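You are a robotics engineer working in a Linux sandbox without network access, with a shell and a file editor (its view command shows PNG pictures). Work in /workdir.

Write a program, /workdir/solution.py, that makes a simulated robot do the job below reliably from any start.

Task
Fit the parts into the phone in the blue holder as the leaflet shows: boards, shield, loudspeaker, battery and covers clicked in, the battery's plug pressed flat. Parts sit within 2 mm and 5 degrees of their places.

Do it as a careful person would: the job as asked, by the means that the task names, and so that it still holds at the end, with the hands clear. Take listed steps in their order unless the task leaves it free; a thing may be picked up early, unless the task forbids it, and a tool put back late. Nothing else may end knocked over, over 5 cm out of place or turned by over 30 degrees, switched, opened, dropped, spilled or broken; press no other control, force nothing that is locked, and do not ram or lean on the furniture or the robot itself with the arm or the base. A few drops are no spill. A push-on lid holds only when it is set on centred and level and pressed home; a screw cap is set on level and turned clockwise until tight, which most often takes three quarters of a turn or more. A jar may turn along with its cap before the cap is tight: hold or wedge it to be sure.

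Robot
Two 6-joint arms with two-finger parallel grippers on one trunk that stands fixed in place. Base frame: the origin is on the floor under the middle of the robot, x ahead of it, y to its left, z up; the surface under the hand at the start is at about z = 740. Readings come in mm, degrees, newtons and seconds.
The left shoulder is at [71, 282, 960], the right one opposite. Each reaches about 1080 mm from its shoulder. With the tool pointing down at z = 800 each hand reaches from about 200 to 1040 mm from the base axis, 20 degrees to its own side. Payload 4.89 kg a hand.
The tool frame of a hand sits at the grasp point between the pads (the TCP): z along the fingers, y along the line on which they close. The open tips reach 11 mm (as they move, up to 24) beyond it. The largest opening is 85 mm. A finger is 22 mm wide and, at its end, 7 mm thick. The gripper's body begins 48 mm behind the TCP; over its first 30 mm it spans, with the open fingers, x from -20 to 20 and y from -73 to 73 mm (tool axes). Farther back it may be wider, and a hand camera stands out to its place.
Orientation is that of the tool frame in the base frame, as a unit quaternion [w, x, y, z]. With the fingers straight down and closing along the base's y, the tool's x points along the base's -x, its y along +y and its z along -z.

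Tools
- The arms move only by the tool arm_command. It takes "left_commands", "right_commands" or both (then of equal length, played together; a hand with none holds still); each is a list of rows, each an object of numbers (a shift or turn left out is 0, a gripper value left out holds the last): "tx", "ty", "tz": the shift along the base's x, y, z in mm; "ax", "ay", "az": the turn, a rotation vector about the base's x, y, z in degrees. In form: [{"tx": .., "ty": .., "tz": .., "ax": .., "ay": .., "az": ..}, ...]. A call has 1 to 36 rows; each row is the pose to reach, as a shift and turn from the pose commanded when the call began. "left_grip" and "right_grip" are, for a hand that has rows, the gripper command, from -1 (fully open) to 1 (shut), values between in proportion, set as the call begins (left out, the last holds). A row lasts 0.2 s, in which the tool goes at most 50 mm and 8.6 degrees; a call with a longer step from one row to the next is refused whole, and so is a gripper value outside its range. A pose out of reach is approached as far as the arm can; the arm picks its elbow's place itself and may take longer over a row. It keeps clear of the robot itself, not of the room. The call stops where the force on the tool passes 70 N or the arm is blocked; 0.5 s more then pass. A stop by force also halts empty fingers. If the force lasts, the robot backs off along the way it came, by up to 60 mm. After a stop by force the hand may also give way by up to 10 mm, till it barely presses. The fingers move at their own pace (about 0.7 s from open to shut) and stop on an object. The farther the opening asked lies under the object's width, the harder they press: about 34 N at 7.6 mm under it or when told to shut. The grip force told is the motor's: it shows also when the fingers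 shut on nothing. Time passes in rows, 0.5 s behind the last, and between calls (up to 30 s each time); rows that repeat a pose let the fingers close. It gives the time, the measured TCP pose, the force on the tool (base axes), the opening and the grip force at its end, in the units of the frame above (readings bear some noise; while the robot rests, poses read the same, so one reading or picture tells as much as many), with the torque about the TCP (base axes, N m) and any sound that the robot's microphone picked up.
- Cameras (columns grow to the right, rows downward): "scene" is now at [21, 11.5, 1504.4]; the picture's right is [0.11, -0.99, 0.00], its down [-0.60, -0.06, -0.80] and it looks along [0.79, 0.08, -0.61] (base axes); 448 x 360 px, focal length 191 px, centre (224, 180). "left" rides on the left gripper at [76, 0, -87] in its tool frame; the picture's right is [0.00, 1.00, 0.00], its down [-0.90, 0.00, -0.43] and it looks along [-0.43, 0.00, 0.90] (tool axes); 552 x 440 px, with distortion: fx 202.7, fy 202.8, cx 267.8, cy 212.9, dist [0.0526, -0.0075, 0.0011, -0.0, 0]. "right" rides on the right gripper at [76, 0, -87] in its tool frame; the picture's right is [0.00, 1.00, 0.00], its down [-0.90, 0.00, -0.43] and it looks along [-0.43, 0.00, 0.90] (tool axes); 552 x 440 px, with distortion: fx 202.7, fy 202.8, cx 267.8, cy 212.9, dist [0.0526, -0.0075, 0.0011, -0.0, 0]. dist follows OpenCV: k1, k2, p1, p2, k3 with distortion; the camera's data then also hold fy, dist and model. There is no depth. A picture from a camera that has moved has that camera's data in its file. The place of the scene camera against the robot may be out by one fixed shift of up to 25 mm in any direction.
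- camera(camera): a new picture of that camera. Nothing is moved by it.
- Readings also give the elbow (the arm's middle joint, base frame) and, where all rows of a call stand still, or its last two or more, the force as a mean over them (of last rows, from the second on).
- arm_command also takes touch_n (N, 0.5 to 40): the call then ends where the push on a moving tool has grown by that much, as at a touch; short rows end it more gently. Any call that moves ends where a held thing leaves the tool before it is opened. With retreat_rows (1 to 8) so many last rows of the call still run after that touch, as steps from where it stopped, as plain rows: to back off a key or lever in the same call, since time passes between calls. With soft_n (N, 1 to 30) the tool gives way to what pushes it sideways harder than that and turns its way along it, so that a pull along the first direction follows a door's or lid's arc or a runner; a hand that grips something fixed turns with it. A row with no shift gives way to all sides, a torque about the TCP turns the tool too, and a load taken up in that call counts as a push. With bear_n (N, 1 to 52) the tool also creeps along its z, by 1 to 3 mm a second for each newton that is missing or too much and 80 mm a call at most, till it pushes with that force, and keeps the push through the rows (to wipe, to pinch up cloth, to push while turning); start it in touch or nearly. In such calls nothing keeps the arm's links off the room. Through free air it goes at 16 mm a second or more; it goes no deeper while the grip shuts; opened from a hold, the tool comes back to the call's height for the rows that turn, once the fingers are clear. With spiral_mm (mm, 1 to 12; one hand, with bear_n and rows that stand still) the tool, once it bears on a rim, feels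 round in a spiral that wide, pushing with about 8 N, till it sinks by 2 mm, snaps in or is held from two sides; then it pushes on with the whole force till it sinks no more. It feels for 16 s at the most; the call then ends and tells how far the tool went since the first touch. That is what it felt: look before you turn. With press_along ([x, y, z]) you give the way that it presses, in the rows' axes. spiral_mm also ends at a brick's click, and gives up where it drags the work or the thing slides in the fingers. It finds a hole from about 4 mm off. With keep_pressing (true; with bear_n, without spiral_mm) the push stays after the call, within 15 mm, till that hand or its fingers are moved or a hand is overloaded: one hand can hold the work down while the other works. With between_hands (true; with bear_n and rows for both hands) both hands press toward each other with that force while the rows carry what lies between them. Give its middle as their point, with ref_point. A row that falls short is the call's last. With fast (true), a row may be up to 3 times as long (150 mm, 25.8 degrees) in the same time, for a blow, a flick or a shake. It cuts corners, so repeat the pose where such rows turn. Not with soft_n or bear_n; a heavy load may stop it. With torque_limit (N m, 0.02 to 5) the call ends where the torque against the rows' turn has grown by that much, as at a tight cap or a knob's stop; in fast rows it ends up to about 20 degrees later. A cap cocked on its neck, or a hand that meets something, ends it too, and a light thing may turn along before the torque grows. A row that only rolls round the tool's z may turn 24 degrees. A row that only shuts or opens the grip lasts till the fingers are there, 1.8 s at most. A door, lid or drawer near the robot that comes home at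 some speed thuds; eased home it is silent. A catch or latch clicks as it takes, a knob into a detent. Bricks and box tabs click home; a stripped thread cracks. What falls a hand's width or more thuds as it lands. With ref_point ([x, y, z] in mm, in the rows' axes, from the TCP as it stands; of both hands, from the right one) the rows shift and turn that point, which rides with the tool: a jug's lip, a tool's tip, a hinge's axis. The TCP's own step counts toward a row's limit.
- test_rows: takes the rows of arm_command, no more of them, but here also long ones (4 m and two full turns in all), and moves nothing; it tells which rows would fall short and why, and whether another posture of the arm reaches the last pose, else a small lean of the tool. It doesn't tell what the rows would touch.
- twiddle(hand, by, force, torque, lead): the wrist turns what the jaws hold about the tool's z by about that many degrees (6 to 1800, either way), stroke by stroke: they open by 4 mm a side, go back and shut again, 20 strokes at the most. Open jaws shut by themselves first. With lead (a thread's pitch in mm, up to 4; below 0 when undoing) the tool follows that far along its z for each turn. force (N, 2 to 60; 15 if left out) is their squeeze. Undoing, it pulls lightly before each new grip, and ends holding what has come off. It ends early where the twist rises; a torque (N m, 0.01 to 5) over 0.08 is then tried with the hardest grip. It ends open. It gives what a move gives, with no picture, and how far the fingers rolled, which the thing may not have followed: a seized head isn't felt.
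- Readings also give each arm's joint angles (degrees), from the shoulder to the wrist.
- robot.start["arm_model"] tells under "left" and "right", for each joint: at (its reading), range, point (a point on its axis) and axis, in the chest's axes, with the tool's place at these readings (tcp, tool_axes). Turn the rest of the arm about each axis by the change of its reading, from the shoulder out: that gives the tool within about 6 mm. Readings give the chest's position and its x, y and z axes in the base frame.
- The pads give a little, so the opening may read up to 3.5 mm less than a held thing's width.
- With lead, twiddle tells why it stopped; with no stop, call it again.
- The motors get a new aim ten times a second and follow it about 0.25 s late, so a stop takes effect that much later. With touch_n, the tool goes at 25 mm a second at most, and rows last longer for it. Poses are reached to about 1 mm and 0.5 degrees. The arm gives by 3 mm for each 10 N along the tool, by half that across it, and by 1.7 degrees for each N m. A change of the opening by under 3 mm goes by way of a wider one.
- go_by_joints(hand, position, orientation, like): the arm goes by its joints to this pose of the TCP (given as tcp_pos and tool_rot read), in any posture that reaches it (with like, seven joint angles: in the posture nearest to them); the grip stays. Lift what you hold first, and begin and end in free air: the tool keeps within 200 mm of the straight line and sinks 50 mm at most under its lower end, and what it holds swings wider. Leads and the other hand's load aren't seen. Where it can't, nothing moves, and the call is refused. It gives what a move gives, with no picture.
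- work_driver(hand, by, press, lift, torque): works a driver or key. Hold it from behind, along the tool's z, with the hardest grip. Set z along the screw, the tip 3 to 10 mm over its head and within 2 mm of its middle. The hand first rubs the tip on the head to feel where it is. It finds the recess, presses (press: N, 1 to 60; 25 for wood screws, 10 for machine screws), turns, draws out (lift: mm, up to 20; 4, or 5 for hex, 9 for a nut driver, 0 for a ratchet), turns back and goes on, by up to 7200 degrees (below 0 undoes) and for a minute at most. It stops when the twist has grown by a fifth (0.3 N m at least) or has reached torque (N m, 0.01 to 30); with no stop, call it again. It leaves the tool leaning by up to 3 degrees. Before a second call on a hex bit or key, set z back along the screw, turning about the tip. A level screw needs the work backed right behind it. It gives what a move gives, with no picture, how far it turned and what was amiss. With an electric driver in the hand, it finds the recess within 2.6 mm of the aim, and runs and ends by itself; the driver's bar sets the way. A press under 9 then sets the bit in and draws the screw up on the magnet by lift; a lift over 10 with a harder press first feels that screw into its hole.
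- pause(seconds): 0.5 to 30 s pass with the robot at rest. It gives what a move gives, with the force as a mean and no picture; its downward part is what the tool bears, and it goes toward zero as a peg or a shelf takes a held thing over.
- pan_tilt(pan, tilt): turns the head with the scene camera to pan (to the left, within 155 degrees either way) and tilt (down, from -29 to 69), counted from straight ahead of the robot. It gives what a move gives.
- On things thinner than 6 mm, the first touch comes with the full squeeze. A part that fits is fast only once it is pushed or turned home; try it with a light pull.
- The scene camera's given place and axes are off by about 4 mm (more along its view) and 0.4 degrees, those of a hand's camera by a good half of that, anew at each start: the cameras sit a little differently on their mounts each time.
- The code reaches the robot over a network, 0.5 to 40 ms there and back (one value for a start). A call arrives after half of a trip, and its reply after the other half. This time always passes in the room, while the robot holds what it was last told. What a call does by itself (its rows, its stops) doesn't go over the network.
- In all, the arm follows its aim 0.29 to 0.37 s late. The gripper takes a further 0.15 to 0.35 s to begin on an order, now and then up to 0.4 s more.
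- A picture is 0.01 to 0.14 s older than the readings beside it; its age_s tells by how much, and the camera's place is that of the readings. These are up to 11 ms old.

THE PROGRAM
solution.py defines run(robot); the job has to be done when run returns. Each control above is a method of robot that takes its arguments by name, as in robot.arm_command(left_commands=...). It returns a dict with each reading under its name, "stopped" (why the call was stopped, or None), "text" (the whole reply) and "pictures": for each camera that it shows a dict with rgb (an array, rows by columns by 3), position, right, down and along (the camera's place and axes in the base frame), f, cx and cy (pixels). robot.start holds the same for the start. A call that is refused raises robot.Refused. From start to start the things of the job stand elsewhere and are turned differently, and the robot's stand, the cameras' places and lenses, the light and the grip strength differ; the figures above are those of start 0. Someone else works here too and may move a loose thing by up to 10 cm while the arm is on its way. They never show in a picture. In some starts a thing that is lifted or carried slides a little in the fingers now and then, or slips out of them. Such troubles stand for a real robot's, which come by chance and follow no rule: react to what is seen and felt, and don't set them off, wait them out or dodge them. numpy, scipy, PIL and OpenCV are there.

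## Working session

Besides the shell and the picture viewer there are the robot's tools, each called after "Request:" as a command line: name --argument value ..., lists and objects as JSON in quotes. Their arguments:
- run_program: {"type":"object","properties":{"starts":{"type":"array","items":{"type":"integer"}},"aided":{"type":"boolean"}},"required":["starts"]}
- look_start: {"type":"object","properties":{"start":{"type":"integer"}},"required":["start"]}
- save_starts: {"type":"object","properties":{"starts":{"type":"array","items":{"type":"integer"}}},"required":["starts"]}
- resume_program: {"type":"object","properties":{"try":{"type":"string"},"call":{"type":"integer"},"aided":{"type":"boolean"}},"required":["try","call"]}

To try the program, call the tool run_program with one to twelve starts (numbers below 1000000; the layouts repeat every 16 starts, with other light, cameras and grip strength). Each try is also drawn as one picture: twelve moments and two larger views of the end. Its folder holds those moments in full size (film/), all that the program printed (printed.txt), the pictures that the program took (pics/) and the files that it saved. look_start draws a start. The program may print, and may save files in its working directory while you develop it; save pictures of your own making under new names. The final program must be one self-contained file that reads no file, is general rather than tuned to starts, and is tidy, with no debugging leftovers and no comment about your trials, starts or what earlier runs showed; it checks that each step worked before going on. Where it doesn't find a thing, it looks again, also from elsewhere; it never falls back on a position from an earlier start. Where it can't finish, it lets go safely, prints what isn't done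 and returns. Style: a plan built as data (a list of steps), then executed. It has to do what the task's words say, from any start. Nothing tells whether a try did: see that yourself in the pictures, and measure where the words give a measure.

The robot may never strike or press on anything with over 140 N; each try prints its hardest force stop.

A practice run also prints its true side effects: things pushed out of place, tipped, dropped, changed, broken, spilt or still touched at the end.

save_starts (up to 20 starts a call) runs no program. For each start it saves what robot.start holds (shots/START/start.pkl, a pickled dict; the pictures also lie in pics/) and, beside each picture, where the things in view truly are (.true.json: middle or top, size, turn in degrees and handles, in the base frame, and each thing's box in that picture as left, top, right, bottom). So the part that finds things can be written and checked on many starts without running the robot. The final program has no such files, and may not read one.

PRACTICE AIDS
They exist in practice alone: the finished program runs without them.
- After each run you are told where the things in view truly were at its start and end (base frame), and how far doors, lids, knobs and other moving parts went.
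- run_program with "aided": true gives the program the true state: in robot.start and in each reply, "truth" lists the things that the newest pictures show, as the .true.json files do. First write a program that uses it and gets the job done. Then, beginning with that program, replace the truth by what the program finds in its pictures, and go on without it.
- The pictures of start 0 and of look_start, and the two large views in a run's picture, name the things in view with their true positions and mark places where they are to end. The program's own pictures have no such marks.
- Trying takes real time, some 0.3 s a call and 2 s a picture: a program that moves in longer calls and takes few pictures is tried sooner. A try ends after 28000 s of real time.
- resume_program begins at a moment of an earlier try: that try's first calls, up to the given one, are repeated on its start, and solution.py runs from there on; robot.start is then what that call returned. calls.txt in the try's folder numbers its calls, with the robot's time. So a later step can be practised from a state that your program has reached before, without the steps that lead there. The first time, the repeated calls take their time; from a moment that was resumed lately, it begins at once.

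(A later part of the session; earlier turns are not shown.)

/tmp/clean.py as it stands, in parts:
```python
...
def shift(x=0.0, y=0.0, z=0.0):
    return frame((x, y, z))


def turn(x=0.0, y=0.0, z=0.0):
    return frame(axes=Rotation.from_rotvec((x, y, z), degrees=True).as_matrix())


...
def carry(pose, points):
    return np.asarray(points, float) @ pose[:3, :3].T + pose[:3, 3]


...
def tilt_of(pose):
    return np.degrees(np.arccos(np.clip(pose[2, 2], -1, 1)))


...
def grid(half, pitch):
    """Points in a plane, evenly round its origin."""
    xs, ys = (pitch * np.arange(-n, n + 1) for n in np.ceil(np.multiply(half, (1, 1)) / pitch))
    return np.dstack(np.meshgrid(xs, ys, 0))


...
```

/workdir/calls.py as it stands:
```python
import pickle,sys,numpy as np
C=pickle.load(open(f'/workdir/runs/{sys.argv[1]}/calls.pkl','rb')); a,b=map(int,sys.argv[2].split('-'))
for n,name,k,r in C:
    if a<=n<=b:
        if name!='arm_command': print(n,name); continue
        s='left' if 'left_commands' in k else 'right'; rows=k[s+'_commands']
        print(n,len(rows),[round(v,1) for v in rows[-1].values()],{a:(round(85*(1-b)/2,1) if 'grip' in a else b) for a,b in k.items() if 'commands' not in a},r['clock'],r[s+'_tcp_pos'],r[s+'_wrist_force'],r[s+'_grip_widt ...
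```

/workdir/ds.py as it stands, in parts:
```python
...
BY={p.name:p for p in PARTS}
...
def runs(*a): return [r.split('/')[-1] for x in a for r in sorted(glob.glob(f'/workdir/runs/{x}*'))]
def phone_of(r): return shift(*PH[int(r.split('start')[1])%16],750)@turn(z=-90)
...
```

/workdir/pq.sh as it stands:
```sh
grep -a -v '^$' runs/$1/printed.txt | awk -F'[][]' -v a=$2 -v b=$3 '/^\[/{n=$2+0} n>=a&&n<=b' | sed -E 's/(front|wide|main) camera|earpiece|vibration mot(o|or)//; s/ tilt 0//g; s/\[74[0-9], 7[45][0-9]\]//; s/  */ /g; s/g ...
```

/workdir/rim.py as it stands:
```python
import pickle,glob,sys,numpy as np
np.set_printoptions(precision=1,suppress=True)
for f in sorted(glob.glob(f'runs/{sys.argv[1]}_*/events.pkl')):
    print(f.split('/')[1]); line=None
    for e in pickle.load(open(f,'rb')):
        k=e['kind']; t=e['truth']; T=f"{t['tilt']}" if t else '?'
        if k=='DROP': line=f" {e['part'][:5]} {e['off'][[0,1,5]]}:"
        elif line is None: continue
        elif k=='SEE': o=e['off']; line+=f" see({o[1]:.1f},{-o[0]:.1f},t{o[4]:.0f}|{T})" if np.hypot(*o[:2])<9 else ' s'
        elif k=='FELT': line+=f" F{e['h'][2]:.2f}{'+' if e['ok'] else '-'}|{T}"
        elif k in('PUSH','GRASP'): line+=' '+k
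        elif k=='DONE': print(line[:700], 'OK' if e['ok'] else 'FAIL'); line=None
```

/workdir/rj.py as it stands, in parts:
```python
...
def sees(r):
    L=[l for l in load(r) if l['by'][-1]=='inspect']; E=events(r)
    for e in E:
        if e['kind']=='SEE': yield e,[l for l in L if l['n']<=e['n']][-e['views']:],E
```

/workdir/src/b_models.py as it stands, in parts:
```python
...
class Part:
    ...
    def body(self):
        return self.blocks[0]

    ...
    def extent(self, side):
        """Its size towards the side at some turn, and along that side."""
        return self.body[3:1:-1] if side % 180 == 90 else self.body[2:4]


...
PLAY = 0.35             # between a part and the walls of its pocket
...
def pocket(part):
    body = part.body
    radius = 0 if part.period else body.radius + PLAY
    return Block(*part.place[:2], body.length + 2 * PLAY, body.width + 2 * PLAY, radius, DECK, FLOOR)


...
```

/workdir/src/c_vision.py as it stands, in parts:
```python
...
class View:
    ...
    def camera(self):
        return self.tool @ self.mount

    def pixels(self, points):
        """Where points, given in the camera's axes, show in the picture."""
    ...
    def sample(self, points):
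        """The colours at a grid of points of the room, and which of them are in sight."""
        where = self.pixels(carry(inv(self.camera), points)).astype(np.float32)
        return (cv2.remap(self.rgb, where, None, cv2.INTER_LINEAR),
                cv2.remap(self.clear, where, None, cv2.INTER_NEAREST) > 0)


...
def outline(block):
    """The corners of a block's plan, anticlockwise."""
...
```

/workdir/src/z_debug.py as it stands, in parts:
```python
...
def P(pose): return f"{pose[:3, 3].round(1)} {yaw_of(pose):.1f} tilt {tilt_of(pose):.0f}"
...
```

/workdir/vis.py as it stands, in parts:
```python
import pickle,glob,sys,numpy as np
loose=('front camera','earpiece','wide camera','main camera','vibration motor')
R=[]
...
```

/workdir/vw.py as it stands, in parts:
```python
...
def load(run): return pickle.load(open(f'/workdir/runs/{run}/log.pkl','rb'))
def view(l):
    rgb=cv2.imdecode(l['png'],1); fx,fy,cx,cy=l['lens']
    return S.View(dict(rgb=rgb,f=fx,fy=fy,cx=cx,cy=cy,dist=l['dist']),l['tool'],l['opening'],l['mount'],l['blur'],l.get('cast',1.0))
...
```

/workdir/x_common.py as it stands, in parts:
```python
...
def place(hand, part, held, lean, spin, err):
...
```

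```bash
cd /workdir && python3 rim.py 039
```

```text
039_start119
 front [-0.1 -1.6  0.1]: see(0.3,0.4,t0|0) F-0.21+|0 OK
 earpi [-1.5 -0.2  0.7]: see(0.6,0.5,t0|0) F0.19+|0 OK
 wide  [1.8 0.3 2.8]: see(-0.7,0.8,t0|0) F-0.31+|0 OK
 wide  [ 2.1 -0.1 -0.3]: see(2.0,-1.0,t0|19) PUSH see(1.6,-0.8,t0|18) F1.59-|18 see(1.9,-1.0,t0|18) PUSH see(1.2,-0.9,t0|17) F1.39-|17 see(1.5,-0.8,t0|17) PUSH see(1.3,-0.9,t0|17) F1.49-|17 see(1.3,-0.7,t0|17) PUSH see(0.5,-0.0,t0|0) F-0.01+|0 OK
 wide  [2.  0.8 1.1]: see(2.1,-0.7,t0|17) PUSH see(-0.4,-0.1,t0|0) F-0.11+|0 OK
 main  [ 1.  -2.1  3.4]: see(0.2,-0.5,t0|0) F0.09+|0 OK
 vibra [-1.8 -0.3  0.5]: see(0.2,-0.4,t0|0) F0.09+|0 OK
039_start121
 front [ 0.5 -1.4 -3.5]: see(-0.4,0.2,t0|0) F-0.01+|0 OK
 earpi [-1.5  0.2  1. ]: see(-0.2,-0.1,t0|0) F0.19+|0 OK
 wide  [-1.7 -0.4  0.1]: see(-0.8,0.4,t0|0) F0.09+|0 OK
 wide  [ 0.5  2.2 -5. ]: see(0.6,0.0,t0|19) F1.49-|17 see(0.2,0.4,t0|17) PUSH see(-1.0,0.3,t0|0) F0.09+|0 OK
 wide  [-2.1 -0.2  5.2]: see(-2.2,0.2,t0|17) PUSH see(-0.2,-0.3,t0|0) F-0.21+|0 OK
 wide  [-0.7  1.9  3.3]: see(-0.3,0.4,t0|0) F0.09+|0 OK
 main  [-1.7 -0.9  0.7]: see(-0.4,0.8,t0|0) F0.09+|0 OK
 vibra [-2.   0.9  0.2]: see(-1.5,-0.6,t21|20) F1.13-|20 see(-2.9,-0.0,t23|20) see(-1.3,0.6,t0|20) PUSH see(0.2,-0.2,t0|0) F0.03+|0 OK
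039_start123
 front [ 1.7 -0.5 -2. ]: see(2.2,-0.3,t0|20) PUSH see(1.5,1.0,t0|18) F1.29-|23 see(1.7,0.2,t0|23) PUSH see(0.4,0.2,t0|0) F-0.21+|0 OK
 earpi [-0.4 -1.7 -1.7]: see(0.6,-0.1,t0|29) F-0.11+|0 OK
 wide  [ 1.7 -0.1 -3.7]: see(1.9,0.5,t0|22) F1.19-|23 see(2.4,0.3,t0|23) PUSH see(-1.1,0.2,t0|0) F-0.21+|0 OK
 wide  [-1.6  0.8 -0. ]: see(-0.7,-0.2,t0|17) F1.29-|18 see(-1.7,0.4,t9|18) PUSH see(-0.7,-0.2,t0|17) F1.19-|18 see(-0.8,0.3,t0|18) F1.39-|20 see(-1.2,-0.1,t0|20) PUSH see(-0.0,0.1,t0|0) see(-0.4,0.2,t0|0) F-0.11+|0 OK
 wide  [ 1.7  0.4 -4.9]: see(1.1,-0.9,t0|17) F1.49-|16 see(1.2,-1.1,t0|16) PUSH see(0.7,-0.7,t0|17) F1.49-|17 see(1.1,-0.3,t0|17) PUSH see(-0.3,-0.1,t0|0) F-0.21+|0 OK
 wide  [-0.3 -1.7  1.7]: see(0.5,-1.1,t0|17) F0.09+|0 OK
 main  [-2.  -0.3  2.6]: see(0.2,0.6,t0|0) F-0.21+|0 OK
 vibra [ 2.1 -0.4 -3.9]: see(2.4,0.9,t23|21) PUSH see(-0.3,0.3,t0|0) F0.09+|0 OK
039_start126
 front [ 1.5 -0.5  0.5]: see(0.5,0.2,t0|0) F-0.31+|0 OK
 earpi [1.5 0.2 1.1]: see(0.1,-0.0,t0|0) F-0.01+|0 OK
 wide  [-1.6 -0.3  4.9]: see(-0.1,0.7,t0|0) F-0.21+|0 OK
 wide  [-2.1 -0.2  3.5]: see(-0.2,0.4,t0|18) F0.89-|18 see(-0.6,-0.4,t0|18) F0.59-|22 see(-2.7,0.1,t0|22) PUSH see(0.2,-0.4,t0|21) F0.09+|24 OK
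 wide  [ 2.  -0.5 -0.9]: see(-0.5,-0.2,t13|17) F1.29-|18 see(-0.3,-0.2,t0|18) F0.79-|21 see(-0.6,-0.5,t0|21) PUSH see(-0.6,0.2,t0|19) F0.79-|24 see(-0.7,0.2,t0|24) F0.69-|27 see(-0.5,0.3,t0|27) PUSH see(-0.4,0.7,t0|25) F-0.21+|34 OK
 wide  [2.2 0.1 0.8]: see(0.4,0.7,t0|0) F-0.01+|0 OK
 main  [ 0.7 -1.9  0.9]: see(1.3,-1.6,t0|13) PUSH see(1.0,-1.0,t0|13) F1.79-|13 see(1.9,-1.1,t0|13) PUSH see(1.1,-1.0,t0|13) F0.99-|13 see(1.4,-1.6,t0|13) PUSH see(0.1,-1.9,t15|13) F1.49-|14 see(0.9,-1.7,t0|14) PUSH see(0.4,-2.8,t16|14) PUSH see(0.7,1.1,t0|0) F-0.21+|0 OK
 vibra [-0.1  1.7 -1.2]: see(-0.7,0.9,t0|20) F-0.01+|0 OK
039_start138
 front [ 0.1 -1.6 -0.6]: see(0.9,-0.5,t0|25) F1.89-|21 see(0.3,0.0,t0|21) F-0.01+|0 OK
 earpi [-1.7  0.7 -4.8]: see(-0.0,0.6,t0|0) F0.19+|0 OK
 wide  [ 2.1 -0.6  0.6]: see(2.2,-0.1,t0|17) PUSH see(1.3,-0.2,t0|17) F1.79-|17 see(1.9,-0.6,t0|17) PUSH see(1.1,-0.5,t0|17) F1.79-|17 see(1.0,-0.5,t0|17) PUSH see(-1.0,0.0,t0|0) F0.09+|0 OK
 wide  [ 0.2  1.8 -1.5]: see(1.0,2.7,t0|3) PUSH see(-0.3,0.0,t0|0) F-0.21+|0 OK
 wide  [-1.7 -0.   4.7]: see(0.1,-0.7,t0|18) F0.99-|18 see(-0.2,-0.6,t0|18) F0.59-|21 see(-2.7,-0.0,t0|21) PUSH see(-0.1,-0.4,t0|20) F0.89-|22 see(-2.0,0.8,t14|22) PUSH see(-0.5,0.1,t0|21) F0.69-|23 see(-3.0,0.1,t0|23) PUSH see(-0.7,0.3,t0|0) F-0.01+|0 OK
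 main  [-2.   0.4 -2.4]: see(-1.9,0.2,t11|14) F1.59-|12 see(-2.3,0.0,t9|12) PUSH see(-1.5,-0.1,t11|13) F1.69-|13 see(-1.3,0.0,t9|13) PUSH see(0.5,-0.2,t0|0) F-0.11+|0 OK
 vibra [0.7 1.8 3.1]: see(-1.4,2.0,t16|19) PUSH see(0.6,-0.2,t0|0) F0.07+|0 OK
039_start149
 front [-1.7 -0.3 -1.6]: see(0.6,0.6,t18|0) see(0.1,-0.1,t0|0) F-0.07+|0 OK
 earpi [-1.5 -0.6  1.7]: see(0.1,0.3,t0|0) F0.11+|0 OK
 wide  [1.9 0.3 3.6]: see(1.3,0.4,t13|18) F1.69-|18 see(2.0,0.1,t0|18) PUSH see(0.8,0.2,t12|17) F1.39-|17 see(0.5,0.0,t13|17) F1.19-|17 see(2.5,-0.7,t0|17) PUSH see(-0.9,-0.1,t0|0) F-0.01+|0 OK
 wide  [-1.9 -0.5  0.9]: see(-3.5,-0.2,t0|19) PUSH see(-1.7,-0.3,t12|18) F1.89-|18 see(-3.1,0.3,t0|18) PUSH see(-0.9,-0.6,t0|18) F1.29-|17 see(-1.6,-0.1,t0|17) PUSH see(-4.1,0.0,t0|17) PUSH see(-1.2,-0.5,t0|17) F1.49-|0 see(-1.1,-0.2,t0|0) PUSH see(-1.1,0.1,t0|0) F0.09+|0 OK
 wide  [2.1 0.6 1.1]: see(0.9,0.4,t13|18) F1.09-|18 see(1.6,0.0,t15|18) PUSH see(-1.6,0.5,t0|0) F-0.01+|0 OK
 wide  [0.4 2.  1.4]: see(-2.6,1.7,t0|20) PUSH see(-0.3,1.2,t14|18) F1.59-|17 see(-0.2,0.9,t13|17) PUSH see(-0.7,0.0,t0|0) F-0.01+|0 OK
 main  [ 2.1 -0.5 -2.4]: see(2.3,-0.5,t13|14) PUSH see(-1.0,-0.4,t0|0) F-0.01+|0 OK
 vibra [ 0.1 -1.9 -8.2]: see(-0.0,-0.4,t0|0) F-0.31+|0 OK
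```

```bash
cd /workdir && cat src/c_vision.py; cat x_common.py | head -40; ls *.py
```

```text
# ---------------------------------------------------------------- fitting outlines to pictures

CELL = 10               # pictures are compared in square cells of this many pixels
GRAIN = 6.0             # the variance of a pixel that no model explains
FLAT = (0, 1, 5)        # the freedoms of a thing that lies at a known height


@lru_cache(maxsize=None)
def pixel_rays(rows, columns, lens, distortion):
    """The ray through each pixel, in the camera's axes."""
    fx, fy, cx, cy = lens
    pixels = np.stack(np.meshgrid(np.arange(columns), np.arange(rows)), -1).astype(float)
    plain = cv2.undistortPointsIter(
        pixels.reshape(-1, 1, 2), np.array([[fx, 0, cx], [0, fy, cy], [0, 0, 1]]),
        np.array(distortion), None, None, (3, 30, 1e-6)).reshape(rows, columns, 2)
    return np.dstack([plain, np.ones((rows, columns))]).astype(np.float32)


def cells_of(image):
    """Cuts an image into two staggered grids of cells: cells x pixels x channels."""
    windows = np.lib.stride_tricks.sliding_window_view(image, (CELL, CELL), (0, 1))
    return np.concatenate([windows[first::CELL, first::CELL].reshape(-1, image.shape[2], CELL ** 2)
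                           for first in (0, CELL // 2)]).transpose(0, 2, 1)


class View:
    """A hand camera's picture, with the pose of the tool that took it."""

    def __init__(self, picture, tool, opening, mount, blur, cast=1.0):
        self.rgb = np.asarray(picture["rgb"], np.float32)
        self.lens = (picture["f"], picture.get("fy", picture["f"]), picture["cx"], picture["cy"])
        self.distortion = tuple(picture.get("dist", np.zeros(5)))
        self.tool, self.mount, self.blur, self.cast = tool, mount, blur, cast
        self.clear = self.past_gripper(opening)
        self.scales = {}

    @property
    def camera(self):
        return self.tool @ self.mount

    def pixels(self, points):
        """Where points, given in the camera's axes, show in the picture."""
        depth = np.maximum(points[..., 2], 1e-3)
        x, y = points[..., 0] / depth, points[..., 1] / depth
        (fx, fy, cx, cy), (k1, k2, p1, p2, k3) = self.lens, self.distortion
        x, y = np.clip(x, -20, 20), np.clip(y, -20, 20)
        r = np.minimum(x * x + y * y, 4)
        bulge = 1 + r * (k1 + r * (k2 + r * k3))
        return np.stack([fx * (x * bulge + 2 * p1 * x * y + p2 * (r + 2 * x * x)) + cx,
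                         fy * (y * bulge + p1 * (r + 2 * y * y) + 2 * p2 * x * y) + cy], -1)

    def past_gripper(self, opening):
        """Marks the pixels that the gripper does not hide."""
        y, z = opening / 2, tip_length(opening)
        finger = ((y - 0.3, z + 0.5), (y + 8, z + 0.5), (y - 0.3, z - 40), (y + 20, z - 40))
        links = ((y - 1, z - 38), (y + 26, z - 36), (0.3 * y + 8, -58), (85, -58),
                 (0.5 * y + 48, z - 40 - 0.3 * (WIDEST - opening)))
        palm = ((0, -47), (60, -47), (0, -80), (60, -80))
        clear = np.ones(self.rgb.shape[:2], np.uint8)
        for half, section in ((PAD + 0.5, finger), (14, links), (20, palm)):
            for side in (-1, 1):
                corners = [(a, side * b, c) for a in (-half, half) for b, c in section]
                shown = self.pixels(carry(inv(self.mount), corners)).round().astype(np.int32)
                cv2.fillConvexPoly(clear, cv2.convexHull(shown), 0)
        return clear

    def cells(self, scale):
        """Colours, rays and clear pixels of the cells of the picture shrunk by a factor."""
        if scale not in self.scales:
            def shrunk(image):
                return cv2.resize(image, None, fx=1 / scale, fy=1 / scale, interpolation=cv2.INTER_AREA)
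            rgb = self.rgb if scale == 1 else cv2.GaussianBlur(self.rgb, (0, 0), 0.8 * scale)
            clear = cells_of(shrunk(self.clear.astype(np.float32))[..., None] > 0.99)
            keep = clear.mean((1, 2)) > 0.3
            rays = cells_of(shrunk(pixel_rays(*self.clear.shape, self.lens, self.distortion)))[keep]
            self.scales[scale] = (cells_of(shrunk(rgb))[keep], rays, rays.mean(1),
                                  clear[keep].astype(np.float32))
        return self.scales[scale]

    def sample(self, points):
        """The colours at a grid of points of the room, and which of them are in sight."""
        where = self.pixels(carry(inv(self.camera), points)).astype(np.float32)
        return (cv2.remap(self.rgb, where, None, cv2.INTER_LINEAR),
                cv2.remap(self.clear, where, None, cv2.INTER_NEAREST) > 0)


@lru_cache(maxsize=None)
def outline(block):
    """The corners of a block's plan, anticlockwise."""
    per_corner = 1 if block.radius < 0.1 else 2 if block.radius < 1.6 else 4
    angles = (np.arange(4 * per_corner) + 0.5) * np.pi / 2 / per_corner
    ways = np.c_[np.cos(angles), np.sin(angles)]
    core = np.array([block.length, block.width]) / 2 - block.radius
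    return (block.x, block.y) + np.sign(ways) * core + ways * block.radius / np.cos(np.pi / 4 / per_corner)


def regions(blocks, eye):
    """The convex regions that blocks make for an eye, each as its edges in space."""
    def edges(corners):
        return np.stack([corners, np.roll(corners, -1, 0)], 1)

    found = []
    for block in blocks:
        face, base = (np.insert(outline(block), 2, z, 1) for z in (block.face, block.base))
        if block.face < block.base:
            found += [edges(base), np.r_[edges(base), edges(face)]]
            continue
        found.append(edges(face))
        if block.face > block.base:
            raised = eye + (base - eye) * (eye[2] - block.face) / (eye[2] - block.base)
            hull = cv2.convexHull(np.r_[face, raised][:, :2].astype(np.float32), returnPoints=False)
            found.append(edges(np.r_[face, base][hull[:, 0]]))
    return found


def compare(view, blocks, seen_at, motions, scale=1):
    """Compares blocks, at a pose in the camera's axes, with a picture.

    Every region takes its best colour anew in each cell, so light and shade do not matter,
    and cells that the blocks do not explain count for little. Returns the normal equations
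    for the motions (each a function from a small amount to a pose) with the picture's blur
    as the last unknown, and how well the outlines match.
    """
    colours, rays, middles, clear = view.cells(scale)
    blur = view.blur if scale == 1 else np.hypot(view.blur / scale, 0.85)
    shapes = regions(blocks, inv(seen_at)[:3, 3])
    edges = np.vstack(shapes)

    def lines_at(pose):
        ends = carry(pose, edges)
        normal = np.cross(ends[:, 1], ends[:, 0])
        return normal / (norm(normal[:, :2], axis=1, keepdims=True) + 1e-12) * view.lens[0] / scale / blur

    lines = lines_at(seen_at)
    rates = np.zeros(lines.shape + (len(motions) + 1,), np.float32)
    for i, motion in enumerate(motions):
        rates[..., i] = (lines_at(motion(0.01)) - lines) / 0.01
    rates[..., -1] = -lines / blur
    lines, unknowns = lines.astype(np.float32), rates.shape[2]

    crossings, count, first = [], np.zeros(len(colours), int), 0
    for shape in shapes:
        own = lines[first:first + len(shape)]
        crossed = np.nonzero(np.abs((middles @ own.T).min(1)) < 0.55 * CELL / blur + 1)[0]
        depth = rays[crossed] @ own.T
        crossings.append((crossed, count[crossed], depth.min(2), depth.argmin(2) + first))
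        count[crossed] += 1
        first += len(shape)
    cell, slot, depth, edge = (np.concatenate(column) for column in zip(*crossings))
    if not len(cell):
        return np.zeros((unknowns, unknowns)), np.zeros(unknowns), 0.0

    used, row = np.unique(cell, return_inverse=True)
    slots, mask = count.max() + 1, clear[used]
    cover = np.zeros((len(used), CELL ** 2, slots), np.float32)
    cover[row, :, slot] = ndtr(depth) - 0.5
    cover[..., -1] = 1
    cover *= mask
    seen, area = colours[used] * mask, mask.sum((1, 2))
    across = cover.transpose(0, 2, 1)
    solver = inv(across @ cover + np.diag([0.15] * (slots - 1) + [1e-6]).astype(np.float32)) @ across
    paint = solver @ seen
    miss = seen - cover @ paint
    left = (miss ** 2).sum((1, 2)) / area / 3 + GRAIN
    whole = (((seen - seen.sum(1, keepdims=True) / area[:, None, None]) * mask) ** 2).sum((1, 2)) / area / 3 + GRAIN

    slope = np.zeros((len(used), CELL ** 2, unknowns, slots), np.float32)
    slope[row, :, :, slot] = (np.einsum("cpi,cpin->cpn", rays[cell], rates[edge])
                              * np.exp(-depth ** 2 / 2)[..., None] * clear[cell] / np.sqrt(2 * np.pi))
    change = (slope.reshape(len(used), -1, slots) @ paint).reshape(len(used), CELL ** 2, -1)
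    change -= cover @ (solver @ change)
    weight = left[:, None, None] ** -0.5
    change = (change * weight).reshape(-1, unknowns, 3).transpose(0, 2, 1).reshape(-1, unknowns).astype(float)
    return change.T @ change, change.T @ (miss * weight).ravel(), float(np.log(whole / left).mean())


def fit(views, blocks, pose, free=FLAT, scales=(2, 1)):
    """Moves a pose along its free axes till the blocks match the pictures; also tells how well."""
    axes = np.eye(6)[list(free)]
    for scale in scales:
        for _ in range(12):
            terms = []
            for view in views:
                seen_at = inv(view.camera) @ pose
                terms.append(compare(view, blocks, seen_at,
                                     [lambda by, a=a: seen_at @ from_six(a * by) for a in axes], scale))
            normal, pull, match = (sum(column) for column in zip(*terms))
            step = 1.3 * np.linalg.solve(normal[:-1, :-1] + np.eye(len(axes)), pull[:-1])
            pose = pose @ from_six(step @ axes)
            if norm(step) < 0.02 * scale:
                break
    return pose, match / len(views)


def fit_mount(views, blocks, pose, free, scales):
    """Fits a thing's pose, and with it the camera's mount and blur, which it sets in the views."""
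    axes, mount, blur = np.eye(6)[list(free)], views[0].mount, views[0].blur
    stiffness = np.r_[np.zeros(len(axes)), 30, 30, 30, 1500, 1500, 1500, 0]
    for scale in scales:
        for _ in range(8):
            terms = []
            for view in views:
                seen_at = inv(view.camera) @ pose
                motions = [lambda by, a=a: seen_at @ from_six(a * by) for a in axes]
                motions += [lambda by, a=a: from_six(-a * by) @ seen_at for a in np.eye(6)]
                terms.append(compare(view, blocks, seen_at, motions, scale))
            normal, pull, match = (sum(column) for column in zip(*terms))
            off = np.r_[np.zeros(len(axes)), to_six(inv(MOUNT) @ mount), 0]
            held = stiffness / scale ** 3
            step = 1.2 * np.linalg.solve(normal + np.diag(held + 1), pull - held * off)
            pose = pose @ from_six(step[:len(axes)] @ axes)
            mount = mount @ from_six(step[len(axes):-1])
            if scale == 1:
                blur = float(np.clip(blur + 0.7 * step[-1], 0.5, 2.5))
            for view in views:
                view.mount, view.blur = mount, blur
            if norm(step[:-1]) < 0.04 * scale:
                break
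    return pose, match / len(views)

rng = np.random.default_rng()
def calib_poses(hand, phone):
    centre = carry(phone, (-25 * hand.outward, 0, 42))
    heading = np.degrees(np.arctan2(*(centre - hand.root)[1::-1])) * 0.5
    poses = []
    for spin, extra, up in ((0, 0, 40), (-75, 0, 0), (-25, 22, 5), (25, 0, 0), (75, 0, 0)):
        for back in range(0, 200, 5):
            lean = extra + min(back, 40) * 0.3
            pose = shift(*centre) @ turn(z=heading) @ shift(30 - back, 0, up) @ pointing(lean) @ turn(z=spin)
            if hand.reaches(pose): break
        poses.append(pose)
    return poses

def calibrate(hand, phone):
    views = []
    for pose in calib_poses(hand, phone):
        hand.move(pose, rest=3, opening=85); views.append(hand.look())
    phone, m = fit_mount(views, HOLDER + BAY_MARKS, phone, FLAT, (4, 2))
    phone, m = fit_mount(views, EMPTY_PHONE, phone, FLAT, (1,))
    hand.mount, hand.blur, hand.phone = views[0].mount, views[0].blur, phone
    print('calib', hand.side, to_six(phone), m, to_six(inv(MOUNT) @ views[0].mount), views[0].blur, 'call', hand.robot.n)
    return phone

def up(pose, z): return moved(pose, np.array([0, 0, z, 0, 0, 0.]))
def park(hand): hand.move(up(hand.aim, 90), shift(600, 380 * hand.outward, 980) @ pointing())

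def settle(hand, target, tol=(0.3, 0.3, 0.6), tries=15):
    bias = np.zeros(6)
    for i in range(tries):
        miss = gap(hand.pose, target)
        if np.all(np.abs(miss[:3]) <= np.add(tol, 0.02 * i)): break
        bias[:3] += 0.15 * miss[:3]
        aim = moved(target, bias)
        hand.play([moved(aim, np.array([1.5, 1.5, 2, 0, 0, 0])), aim, aim])
    return i, miss[:3]

def truth_pose(part):
    t = TRUTH[part.name]
    return shift(t['centre'][0], t['centre'][1], 752 if t['foot_top_z'][0] > 749 else t['foot_top_z'][0] - part.body.base) @ turn(z=t['yaw'])
c1.py
c2.py
c3.py
c4.py
c5.py
c6.py
calls.py
cam.py
ck.py
d1.py
d10.py
d11.py
d12.py
d13.py
d14.py
d15.py
d16.py
d17.py
d18.py
d19.py
d2.py
d20.py
d21.py
d22.py
d23.py
d24.py
d25.py
d26.py
d27.py
d28.py
d29.py
d3.py
d30.py
d31.py
d32.py
d33.py
d34.py
d35.py
d36.py
d37.py
d38.py
d39.py
d4.py
d40.py
d41.py
d5.py
d6.py
d7.py
d8.py
d9.py
ds.py
e1.py
e10.py
e2.py
e3.py
e4.py
e5.py
e6.py
e7.py
e8.py
e9.py
ed.py
fit0.py
gr.py
hist.py
hts.py
lay.py
mos.py
mv.py
rim.py
rj.py
sm.py
solution.py
t2.py
t3.py
t4.py
t5.py
truth.py
vf.py
vf2.py
vf3.py
vf4.py
vf5.py
vis.py
vw.py
x_common.py
x_drop.py
x_flip.py
x_plug.py
x_rim.py
x_tip.py
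x_turn.py
x_wall.py
xlib.py
```

```bash
cd /workdir && cat ds.py; echo ----; cat rj.py; echo ----; cat d41.py
```

```text
from vw import *
from solution import *
import glob
PH=[(815,-50),(865,50),(765,-50),(915,-100),(865,-50),(965,-50),(915,-100),(815,-50),(815,-150),(915,0),(865,-100),(765,-100),(765,50),(765,0),(865,50),(815,0)]
BY={p.name:p for p in PARTS}
GREY=64
def runs(*a): return [r.split('/')[-1] for x in a for r in sorted(glob.glob(f'/workdir/runs/{x}*'))]
def phone_of(r): return shift(*PH[int(r.split('start')[1])%16],750)@turn(z=-90)
def g(hx,hy,pitch,z):
    x,y=np.meshgrid(np.arange(-hx,hx+1e-6,pitch),np.arange(hy,-hy-1e-6,-pitch)); return np.dstack([x,y,np.full_like(x,z)])
def casts(r,L):
    out={}
    for side in ('left','right'):
        cs=[]
        for l in L:
            if l['by'][-1]=='calibrate' and l['side']==side:
                c,ok=view(l).sample(carry(phone_of(r),g(75,34,2,4))); ok[:,20:64]=False; cs.append(np.median(c[ok],0))
        cs=np.array(cs); out[side]=np.median(cs,0)/GREY
    return out
def bview(l,cast):
    v=view(l); v.cast=cast[l['side']]; return v
----
from ds import *
import time,io,contextlib
from multiprocessing import Pool
def events(r): return pickle.load(open(f'/workdir/runs/{r}/events.pkl','rb'))
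def job_at(r,E,n,part):
    s=int(r.split('start')[1])
    class R: start=pickle.load(open(f'/workdir/shots/{s%32}/start.pkl','rb')); n=0
    S.STATE['spy']=R
    j=Job(R); j.holder=[e['phone'] for e in E if e['kind']=='CALIB'][-1]; pe=[e for e in E if e['kind']=='PARTS'][0]
    j.boards=[(p,tuple(Block(*x) for x in b)) for p,b in pe.get('boards',pe.get('stands')) if b[0][2]>100]
    j.posts={BY[k]:v for k,v in pe['loose'].items()}
    j.fitted=[BY[e['part']] for e in E if e['kind']=='PRESS' and e['ok'] and e['n']<n]
    begun={e['part'] for e in E if e['n']<=n and e['part']}|{part.name}
    j.waiting={p:v for p,v in j.posts.items() if p.name not in begun}
    return j
def sees(r):
    L=[l for l in load(r) if l['by'][-1]=='inspect']; E=events(r)
    for e in E:
        if e['kind']=='SEE': yield e,[l for l in L if l['n']<=e['n']][-e['views']:],E
----
from vf import *
r='runs/028_start105'; ph=shift(915,0,750)@turn(z=-90); P=[j for j in pics(r) if 170<=int(j['file'].split('/')[-1].split('_')[0])<=655 or int(j['file'].split('/')[-1].split('_')[0])>816]; T=[]
for j in P:
    v=mk(j)
    if not colour(v,ph,WIDE_CAMERA)[1] or j['position'][2]>930 or abs(j['position'][1]-51)>75: continue
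    im=rect(v,ph@shift(0,-26),-51,half=(11,11),k=5).copy(); cv2.putText(im,j['file'].split('/')[-1][:5],(2,10),0,.4,(0,255,255),1); T.append(im)
print(len(T))
while len(T)%11: T.append(T[0]*0)
cv2.imwrite('pics/v105d.png',np.vstack([np.hstack(T[i:i+11]) for i in range(0,len(T),11)]))
```

```bash
cd /workdir && cat vw.py && cat > p1.py <<'E'
# dataset of looks at loose parts near their pockets
from rj import *
D=[]
for r in runs('022','023','024','025','026','027','038','039'):
    try: it=list(sees(r))
    except Exception as e: print(r,e); continue
    for e,L,E in it:
        p=BY[e['part']]; t=e['truth']
        if p.clicks or not t or t['tilt']>50: continue
        home=phone_of(r)@shift(*p.place)
        if norm(np.array(t['centre'][:2])-home[:2,3])>4.5 or norm(e['point'][:2]-home[:2,3])>6 or t['foot_top_z'][0]>756: continue
        holder=[x['phone'] for x in E if x['kind']=='CALIB'][-1]
        D.append(dict(r=r,n=e['n'],part=p.name,tilt=t['tilt'],d=np.array(t['centre'][:2])-home[:2,3],foot=t['foot_top_z'],off=e['off'],score=e['score'],stance=e['stance'],point=e['point'],holder=holder,L=[{k:v for k,v in l.items() if k!='truth'} for l in L]))
pickle.dump(D,open('perch.pkl','wb'))
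import collections; print(collections.Counter((d['part'],d['tilt']>2) for d in D))
E
python3 p1.py; cat > p2.py <<'E'
from rj import *
D=pickle.load(open('perch.pkl','rb')); T=[]
for d in [d for d in D if d['r']=='039_start126' and d['part']=='wide camera']+[d for d in D if d['r']=='039_start138' and d['part']=='wide camera'][6:15]:
    col=[]
    for l in d['L'][:2]:
        v=view(l); c=v.pixels(carry(inv(v.camera),carry(d['holder'],BY[d['part']].place)+(0,0,3))).round().astype(int)
        im=cv2.resize(np.clip(v.rgb[c[1]-22:c[1]+22,c[0]-22:c[0]+22,::-1]*1.3,0,255).astype(np.uint8),None,fx=4,fy=4,interpolation=cv2.INTER_CUBIC)
        cv2.putText(im,f"{d['n']} t{d['tilt']} {d['d'].astype(int)} s{d['off'][4]:.0f}",(2,14),0,.45,(0,255,255),1); col.append(im)
    T.append(np.vstack(col))
while len(T)%10: T.append(T[0]*0)
cv2.imwrite('pics/perch1.png',np.vstack([np.hstack(T[i:i+10]) for i in range(0,len(T),10)]))
E
python3 p2.py
```

```text
import pickle,sys,cv2,numpy as np
import solution as S
def load(run): return pickle.load(open(f'/workdir/runs/{run}/log.pkl','rb'))
def view(l):
    rgb=cv2.imdecode(l['png'],1); fx,fy,cx,cy=l['lens']
    return S.View(dict(rgb=rgb,f=fx,fy=fy,cx=cx,cy=cy,dist=l['dist']),l['tool'],l['opening'],l['mount'],l['blur'],l.get('cast',1.0))
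def crop(v,at=None,half=(50,40),k=4,shapes=(),text=''):
    p=v.pixels(S.carry(S.inv(v.camera),at if at is not None else S.carry(v.tool,(0,0,28))))
    x0,y0=int(p[0])-half[0],int(p[1])-half[1]
    M=np.array([[k,0,-k*x0+(k-1)/2],[0,k,-k*y0+(k-1)/2]],float)
    im=cv2.warpAffine(v.rgb.astype(np.uint8),M,(2*half[0]*k,2*half[1]*k),flags=cv2.INTER_CUBIC)[...,::-1].copy()
    for blocks,pose,col in shapes:
        for b in blocks:
            q=v.pixels(S.carry(S.inv(v.camera)@pose,np.insert(S.outline(b),2,max(b.face,b.base),1)))
            cv2.polylines(im,[((q@M[:,:2].T+M[:,2])*16).astype(np.int32)],True,col,1,cv2.LINE_AA,4)
    cv2.putText(im,text,(3,14),0,.5,(0,255,255),1)
    return im
def sheet(ims,cols,name):
    while len(ims)%cols: ims.append(np.zeros_like(ims[0]))
    cv2.imwrite(name,np.vstack([np.hstack(ims[i:i+cols]) for i in range(0,len(ims),cols)]))
if __name__=='__main__':
    L=load(sys.argv[1]); ns=[]
    for a in sys.argv[2].split(','):
        a=a.split('-'); ns+=[l for l in L if int(a[0])<=l['n']<=int(a[-1])]
    k=int(sys.argv[3]) if len(sys.argv)>3 else 4
    if k==1: sheet([cv2.putText(view(l).rgb.astype(np.uint8)[...,::-1].copy(),str(l['n']),(3,14),0,.5,(0,255,255),1) for l in ns],min(3,len(ns)),'/workdir/pics/v.png')
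    else: sheet([crop(view(l),half=(200//k,160//k),k=k,text=f"{l['n']} {l['by'][-1]}") for l in ns],min(4,len(ns)),'/workdir/pics/v.png')
Counter({('main camera', False): 106, ('wide camera', False): 104, ('wide camera', True): 89, ('front camera', False): 81, ('earpiece', False): 76, ('vibration motor', False): 72, ('main camera', True): 19, ('earpiece', True): 16, ('vibration motor', True): 14, ('front camera', True): 8})
```

View /workdir/pics/perch1.png

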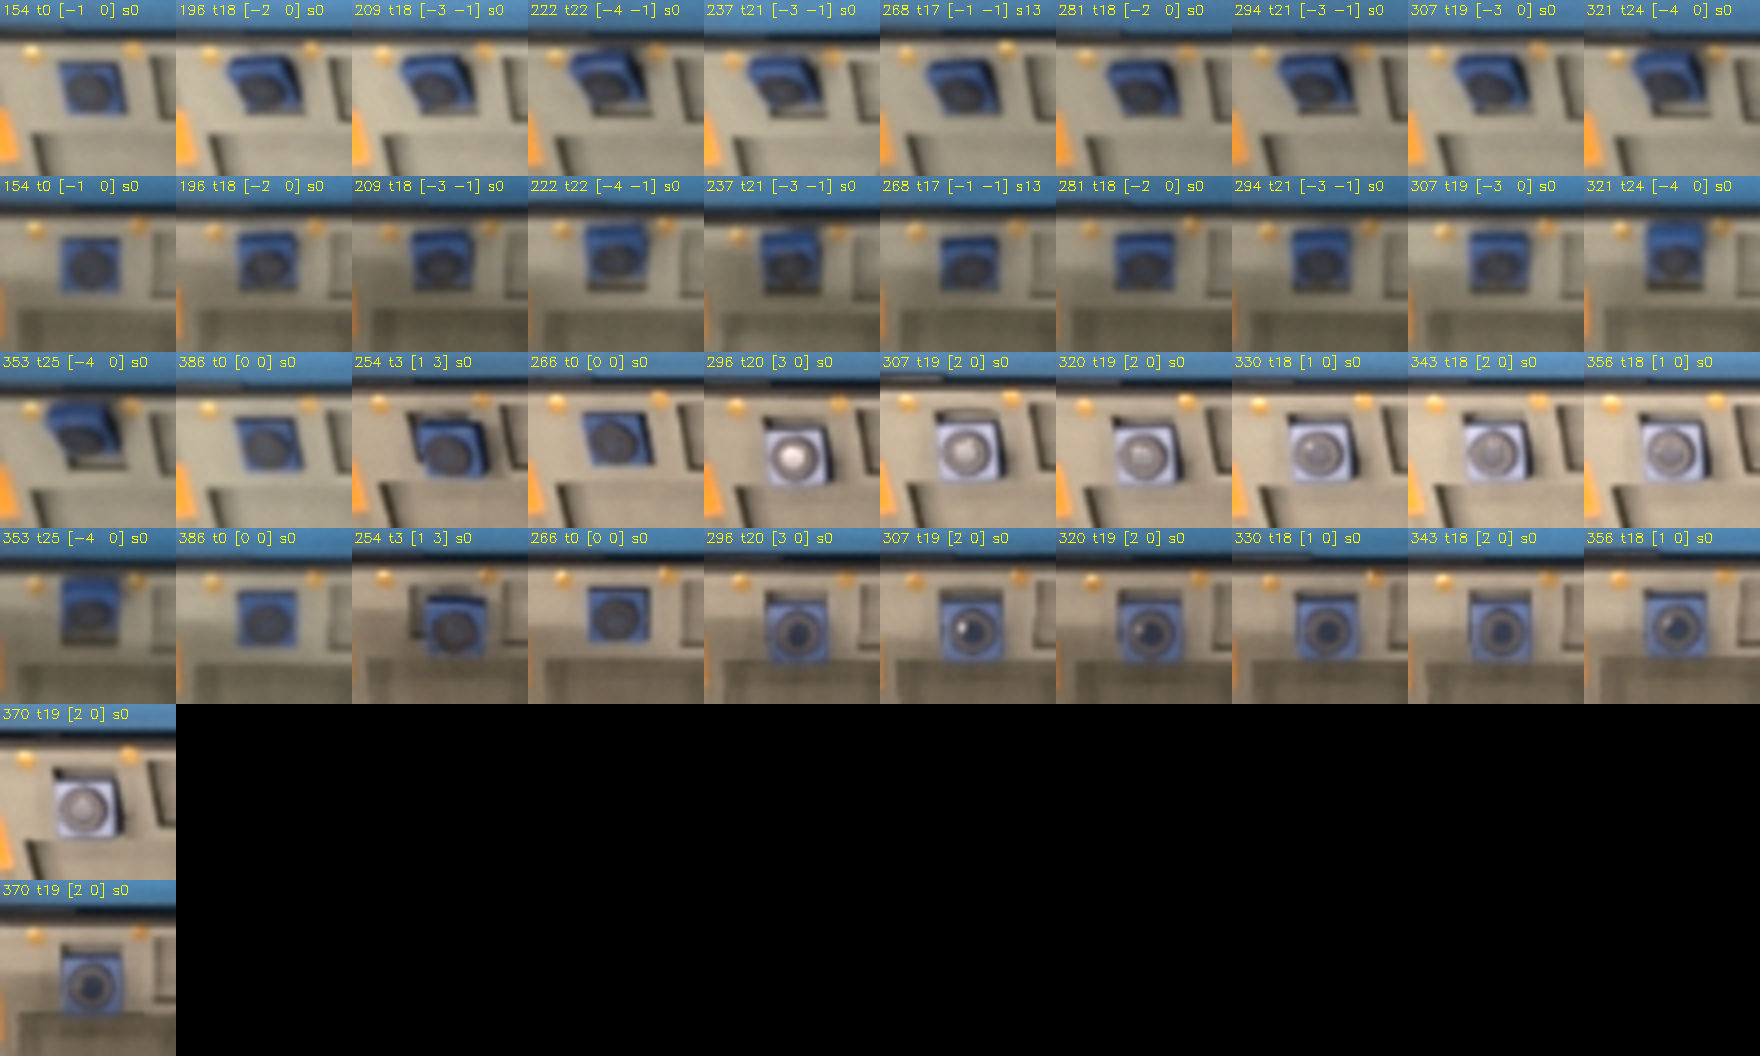

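```bash
cd /workdir && sh pq.sh 039_start138 296 384; python3 calls.py 039_start138 297-303; python3 calls.py 039_start138 321-326;  python3 calls.py 039_start138 346-352; sh pq.sh 039_start126 222 250;  python3 calls.py 039_start126 226-233; grep -a CALIB runs/039_start1{26,38}/printed.txt
```

```text
[296] SEE 0.10 u2 off [ 0.2 2.7 0. -1.5 0. ] T[842, -49, 757] -88 tilt 20 [753, 762]
[296] PUSH left lean 6 head 0 cost -2.7 G way [-6. -0.01 0. ]
[307] SEE 0.17 u2 off [ 0.4 1.8 0. -1.5 0. ] T[841, -49, 757] -89 tilt 19 [753, 762]
[313] PRESS False 
[316] FELT [-0.32 -0.09 1.69] [-0.3 0.4 5.3] T[841, -49, 757] -89 tilt 19 [753, 762]
[320] SEE 0.12 u2 off [-0.1 2.2 0. 0.3 0. ] T[841, -49, 757] -89 tilt 19 [753, 762]
[320] PUSH left lean 12 head -90 cost -2.0 G way [-6. -0.01 0. ]
[330] SEE 0.20 u2 off [-0.1 1.5 0. -0.2 0. ] T[840, -49, 757] -89 tilt 18 [753, 761]
[336] PRESS False 
[339] FELT [-0.06 0.41 1.49] [-0.5 0. 4.9] T[841, -49, 757] -90 tilt 18 [753, 761]
[343] SEE 0.10 u2 off [ 0.2 2. 0. -3.1 0. ] T[841, -49, 757] -90 tilt 18 [753, 761]
[343] PUSH left lean 18 head 0 cost -1.9 G way [-6. -0.01 0. ]
[356] SEE 0.17 u2 off [-0.2 1.7 0. -1. 0. ] T[840, -49, 757] -90 tilt 18 [753, 761]
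[363] PRESS False 
[366] FELT [ 0.45 -0.19 1.89] [-0.5 -0.3 5. ] T[841, -49, 757] -90 tilt 19 [753, 762]
[370] SEE 0.13 u2 off [ 0.4 2.6 0. -1.8 0. ] T[841, -49, 757] -90 tilt 19 [753, 762]
[370] PUSH left lean 30 head 0 cost -2.2 G way [-6. -0.01 0. ]
[383] SEE 0.21 u2 off [ 0.4 1.4 0. -0.6 0. ] T[840, -49, 757] -90 tilt 18 [753, 761]
297 5 [16.5, -0.3, -6.4, 0.0, -4.0, 0.0] {'left_grip': 0.0} 456.5 [857.3, -49.2, 794.5] [-0.4, 0.2, -0.6] 0.0 35.2  
298 3 [0.1, -0.1, -8.0, 0.0, -0.0, -0.0] {} 457.8 [857.1, -49.1, 786.8] [0.6, 0.1, -0.1] 0.0 34.5  
299 3 [0.1, -0.1, -0.0, 0.0, -0.0, -0.0] {} 459.1 [857.8, -49.9, 786.8] [-0.4, 0.8, -0.4] 0.0 34.5  
300 10 [0.0, 0.0, -7.0, 0.0, -0.0, -0.0] {'touch_n': 2.0} 461.7 [857.2, -49.5, 779.6] [0.6, -1.0, 0.3] 0.0 34.8  
301 9 [-6.0, -0.0, 0.0, 0.0, -0.0, -0.0] {'touch_n': 4} 463.6 [856.9, -49.5, 778.8] [1.5, 0.0, -0.1] 0.0 32.8 stopped in row 7 (left hand): the force on the tool changed by as much 
302 5 [1.5, 0.0, 9.0, 0.0, -0.0, -0.0] {} 465.2 [857.1, -50.7, 787.5] [0.1, -0.1, 0.6] 0.0 34.5  
303 1 [0.0, 0.0, 9.5, 0.0, -0.0, 0.0] {} 466.1 [857.4, -50.1, 798.2] [0.3, -0.2, 0.1] 0.0 34.5  
321 16 [13.3, -2.7, -5.4, -7.9, -7.8, -89.7] {'left_grip': 0.0} 492.4 [856.4, -52.6, 796.1] [0.9, 0.1, 0.1] 0.0 34.5  
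322 4 [0.0, 0.0, -8.1, 0.0, 0.0, -0.0] {} 493.9 [856.3, -52.4, 787.8] [0.7, -0.3, -0.2] 0.0 34.5  
323 10 [0.0, 0.0, -7.0, -0.0, -0.0, -0.0] {'touch_n': 2.0} 496.5 [855.3, -52.0, 779.8] [-0.4, -0.5, 0.2] 0.0 34.6  
324 9 [-6.0, -0.0, 0.0, -0.0, -0.0, -0.0] {'touch_n': 4} 498.5 [853.9, -52.2, 779.4] [1.6, 0.6, 1.0] 0.0 35.0 stopped in row 7 (left hand): the force on the tool changed by as much 
325 5 [1.5, 0.0, 9.0, -0.0, -0.0, -0.0] {} 500.1 [855.2, -52.8, 788.8] [-0.6, 0.2, 0.0] 0.0 34.8  
326 1 [0.0, 0.0, 9.5, -0.0, -0.0, -0.0] {} 501.0 [855.6, -53.0, 799.2] [-0.1, 1.0, 0.2] 0.0 34.8  
346 3 [-0.0, 0.1, -0.1, 0.0, -0.0, 0.0] {} 532.2 [853.4, -44.7, 788.6] [0.1, 0.5, 0.6] 0.1 31.2  
347 3 [-0.2, -0.1, -0.1, 0.0, -0.0, 0.0] {} 533.4 [852.5, -44.7, 788.6] [0.6, 0.2, 0.7] 0.1 31.4  
348 3 [-0.1, -0.1, -0.1, 0.0, -0.0, 0.0] {} 534.7 [852.0, -44.9, 787.5] [-0.9, -0.3, -0.1] 0.1 31.3  
349 10 [0.0, 0.0, -7.0, -0.0, 0.0, 0.0] {'touch_n': 2.0} 537.3 [852.6, -45.2, 781.3] [-1.1, -0.9, -0.3] 0.1 31.3  
350 9 [-6.0, -0.0, 0.0, -0.0, 0.0, 0.0] {'touch_n': 4} 539.0 [851.4, -45.2, 781.2] [0.4, 0.3, -0.3] 0.1 33.0 stopped in row 6 (left hand): the force on the tool changed by as much 
351 5 [1.5, 0.0, 9.0, -0.0, 0.0, 0.0] {} 540.7 [852.5, -44.8, 790.1] [0.1, 0.0, -0.3] 0.1 31.3  
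352 1 [0.0, 0.0, 9.5, -0.0, 0.0, 0.0] {} 541.6 [852.2, -45.1, 799.6] [-1.3, 0.2, -0.2] 0.1 31.3  
[222] SEE 0.20 u2 off [-0.1 -2.7 2.5 3.2 0. ] T[835, 100, 758] -87 tilt 22 [753, 762]
[222] PUSH left lean 0 head -90 cost -1.3 G way [6. 0.03 0. ]
[237] SEE 0.20 u2 off [0.4 0.2 0. 3.8 0. ] T[836, 100, 757] -87 tilt 21 [753, 762]
[245] PRESS True 
[248] FELT [ 0.68 -0.35 0.09] [ 1. -0.1 4.8] T[835, 101, 758] -89 tilt 24 [753, 762]
[248] DONE calls 57 T[835, 101, 758] -89 tilt 24 [753, 762]
226 3 [-0.1, 0.1, -0.1, -0.0, 0.0, 0.0] {} 346.0 [821.6, 104.3, 788.6] [0.4, -0.5, -0.3] 0.0 18.8  
227 3 [-0.1, 0.1, 0.0, -0.0, 0.0, 0.0] {} 347.3 [821.4, 105.4, 789.5] [-0.4, 0.0, -0.1] 0.0 19.1  
228 3 [-0.0, -0.1, -0.2, -0.0, 0.0, 0.0] {} 348.6 [821.6, 104.8, 789.6] [-1.3, 0.6, 0.1] 0.0 18.9  
229 3 [-0.1, 0.0, -0.2, -0.0, 0.0, 0.0] {} 349.8 [821.7, 104.8, 788.7] [-0.5, 0.2, 0.5] 0.0 18.6  
230 10 [0.0, 0.0, -7.0, 0.0, 0.0, 0.0] {'touch_n': 2.0} 352.5 [820.8, 105.6, 782.0] [0.1, -0.3, 0.8] 0.0 18.8  
231 9 [6.0, 0.0, 0.0, 0.0, 0.0, 0.0] {'touch_n': 4} 354.2 [823.3, 105.6, 782.0] [-1.6, -0.2, 0.4] 0.0 18.4 stopped in row 6 (left hand): the force on the tool changed by as much 
232 5 [-1.5, -0.0, 9.0, 0.0, 0.0, 0.0] {} 355.9 [821.7, 105.1, 790.1] [-0.3, 0.4, 0.0] 0.0 18.8  
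233 1 [0.0, 0.0, 6.5, 0.0, 0.0, 0.0] {} 356.8 [820.5, 104.9, 796.0] [0.4, -0.3, -0.4] 0.0 18.3  
runs/039_start126/printed.txt:[28] CALIB  left [865.3  49.8 750. ] -89.8 tilt 0 blur 1.22 cast [1.84 1.72 1.5 ]
runs/039_start126/printed.txt:[54] CALIB  right [865.1  49.8 750. ] -89.7 tilt 0 blur 1.11 cast [1.39 1.32 1.06]
runs/039_start138/printed.txt:[28] CALIB  left [ 865.1 -100.2  750. ] -90.0 tilt 0 blur 1.06 cast [1.75 1.57 1.34]
runs/039_start138/printed.txt:[54] CALIB  right [ 865.  -100.3  750. ] -89.9 tilt 0 blur 0.80 cast [1.28 1.17 0.98]
```

```bash
cd /workdir && cat > p3.py <<'E'
from rj import *
LIP=3.0
def perches(part):
    for side, out in product(range(0, 360, 90 if part.period else 45), (1.3, 2.3, 3.3, 4.3)):
        span = part.extent(side)[0]
        if out>0.45*span: continue
        angle = np.degrees(np.arctan2(LIP, span + PLAY - out))
        yield turn(z=side) @ shift(out - span / 2) @ turn(y=-angle) @ shift(span / 2) @ turn(z=-side)
def misfits(view, part, home, poses, margin=4, top=2.6):
    pitch=0.4; eye=carry(inv(home),view.camera[:3,3])
    points=grid(np.divide(part.body[2:4],2)+margin,pitch)+(0,0,top)
    def shape(corners):
        corners=corners.copy(); corners[:,2]=np.maximum(corners[:,2],top)
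        flat=(eye+(corners-eye)*((eye[2]-top)/(eye[2]-corners[:,2:])))[:,:2]
        return cv2.convexHull(np.int32(16*(flat-points[0,0,:2])/pitch))
    S_=[view.sample(carry(home,points+o)) for o in grid(1.2,0.4).reshape(-1,3)]
    ok=np.all([s[1] for s in S_],0)
    I=np.log(np.hstack([s[0][ok] for s in S_])+30)
    blur=view.blur*norm(eye)/view.lens[0]/pitch
    out=[]
    for pose in poses:
        lab=np.zeros(ok.shape,np.uint8)
        polys=[np.insert(outline(pocket(part))-part.place[:2],2,top,1)]
        b=part.body
        polys.append(carry(pose,np.vstack([np.insert(outline(b),2,z,1) for z in (b.base,b.face)])))
        polys+=[carry(pose,np.insert(outline(b),2,b.face,1)) for b in part.blocks]
        for i,p in enumerate(polys): cv2.fillConvexPoly(lab,shape(p),i+1,shift=4)
        A=np.stack([cv2.GaussianBlur(np.float32(lab==i),(0,0),blur)[ok] for i in range(len(polys)+1)],1)
        miss=I-A@np.linalg.solve(A.T@A+1e-3*np.eye(A.shape[1]),A.T@I)
        out.append(np.log((miss**2).mean(0).reshape(-1,3).mean(1)+1e-4))
    return np.array(out)
def one(d):
    part=BY[d['part']]; home=d['holder']@shift(*part.place); V=[view(l) for l in d['L']]
    poses=[np.eye(4),*perches(part)]
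    m=np.mean([misfits(v,part,home,poses) for v in V],0).min(1)
    k=1+m[1:].argmin(); c=carry(home@poses[k],(0,0,part.top/2))[:2]-home[:2,3]
    return m[0]-m[k],c,tilt_of(poses[k])
if __name__=='__main__':
    D=pickle.load(open('perch.pkl','rb')); t=time.time()
    with Pool(2) as P: R=P.map(one,D)
    print(time.time()-t)
    for p in sorted({d['part'] for d in D}):
        a=np.array([r[0] for d,r in zip(D,R) if d['part']==p and d['tilt']<=2]); b=[(d,r) for d,r in zip(D,R) if d['part']==p and d['tilt']>2]
        print(p,'seated',np.percentile(a,[0,50,90,97,100]).round(2),'perched',np.percentile([r[0] for d,r in b],[0,5,10,25,50,100]).round(2),'err',np.percentile([norm(r[1]-d['d']) for d,r in b],[50,90,100]).round(1))
E
OMP_NUM_THREADS=1 OPENBLAS_NUM_THREADS=1 python3 p3.py
```

```text
24.22586441040039
earpiece seated [-0.07  0.04  0.09  0.1   0.11] perched [-0.01 -0.    0.01  0.02  0.14  0.31] err [0.4 2.1 2.4]
front camera seated [-0.14  0.03  0.07  0.08  0.1 ] perched [0.03 0.04 0.04 0.05 0.09 0.3 ] err [2.5 2.7 2.9]
main camera seated [-0.15  0.02  0.11  0.15  0.26] perched [-0.16 -0.09 -0.08 -0.05 -0.01  0.35] err [1.5 2.3 2.6]
vibration motor seated [-0.39 -0.02  0.08  0.14  0.17] perched [-0.03 -0.02  0.01  0.13  0.24  0.63] err [0.8 1.3 1.7]
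wide camera seated [-0.54 -0.22  0.13  0.25  0.48] perched [-0.11 -0.09 -0.02  0.26  0.46  0.96] err [1.  1.6 2.4]
```

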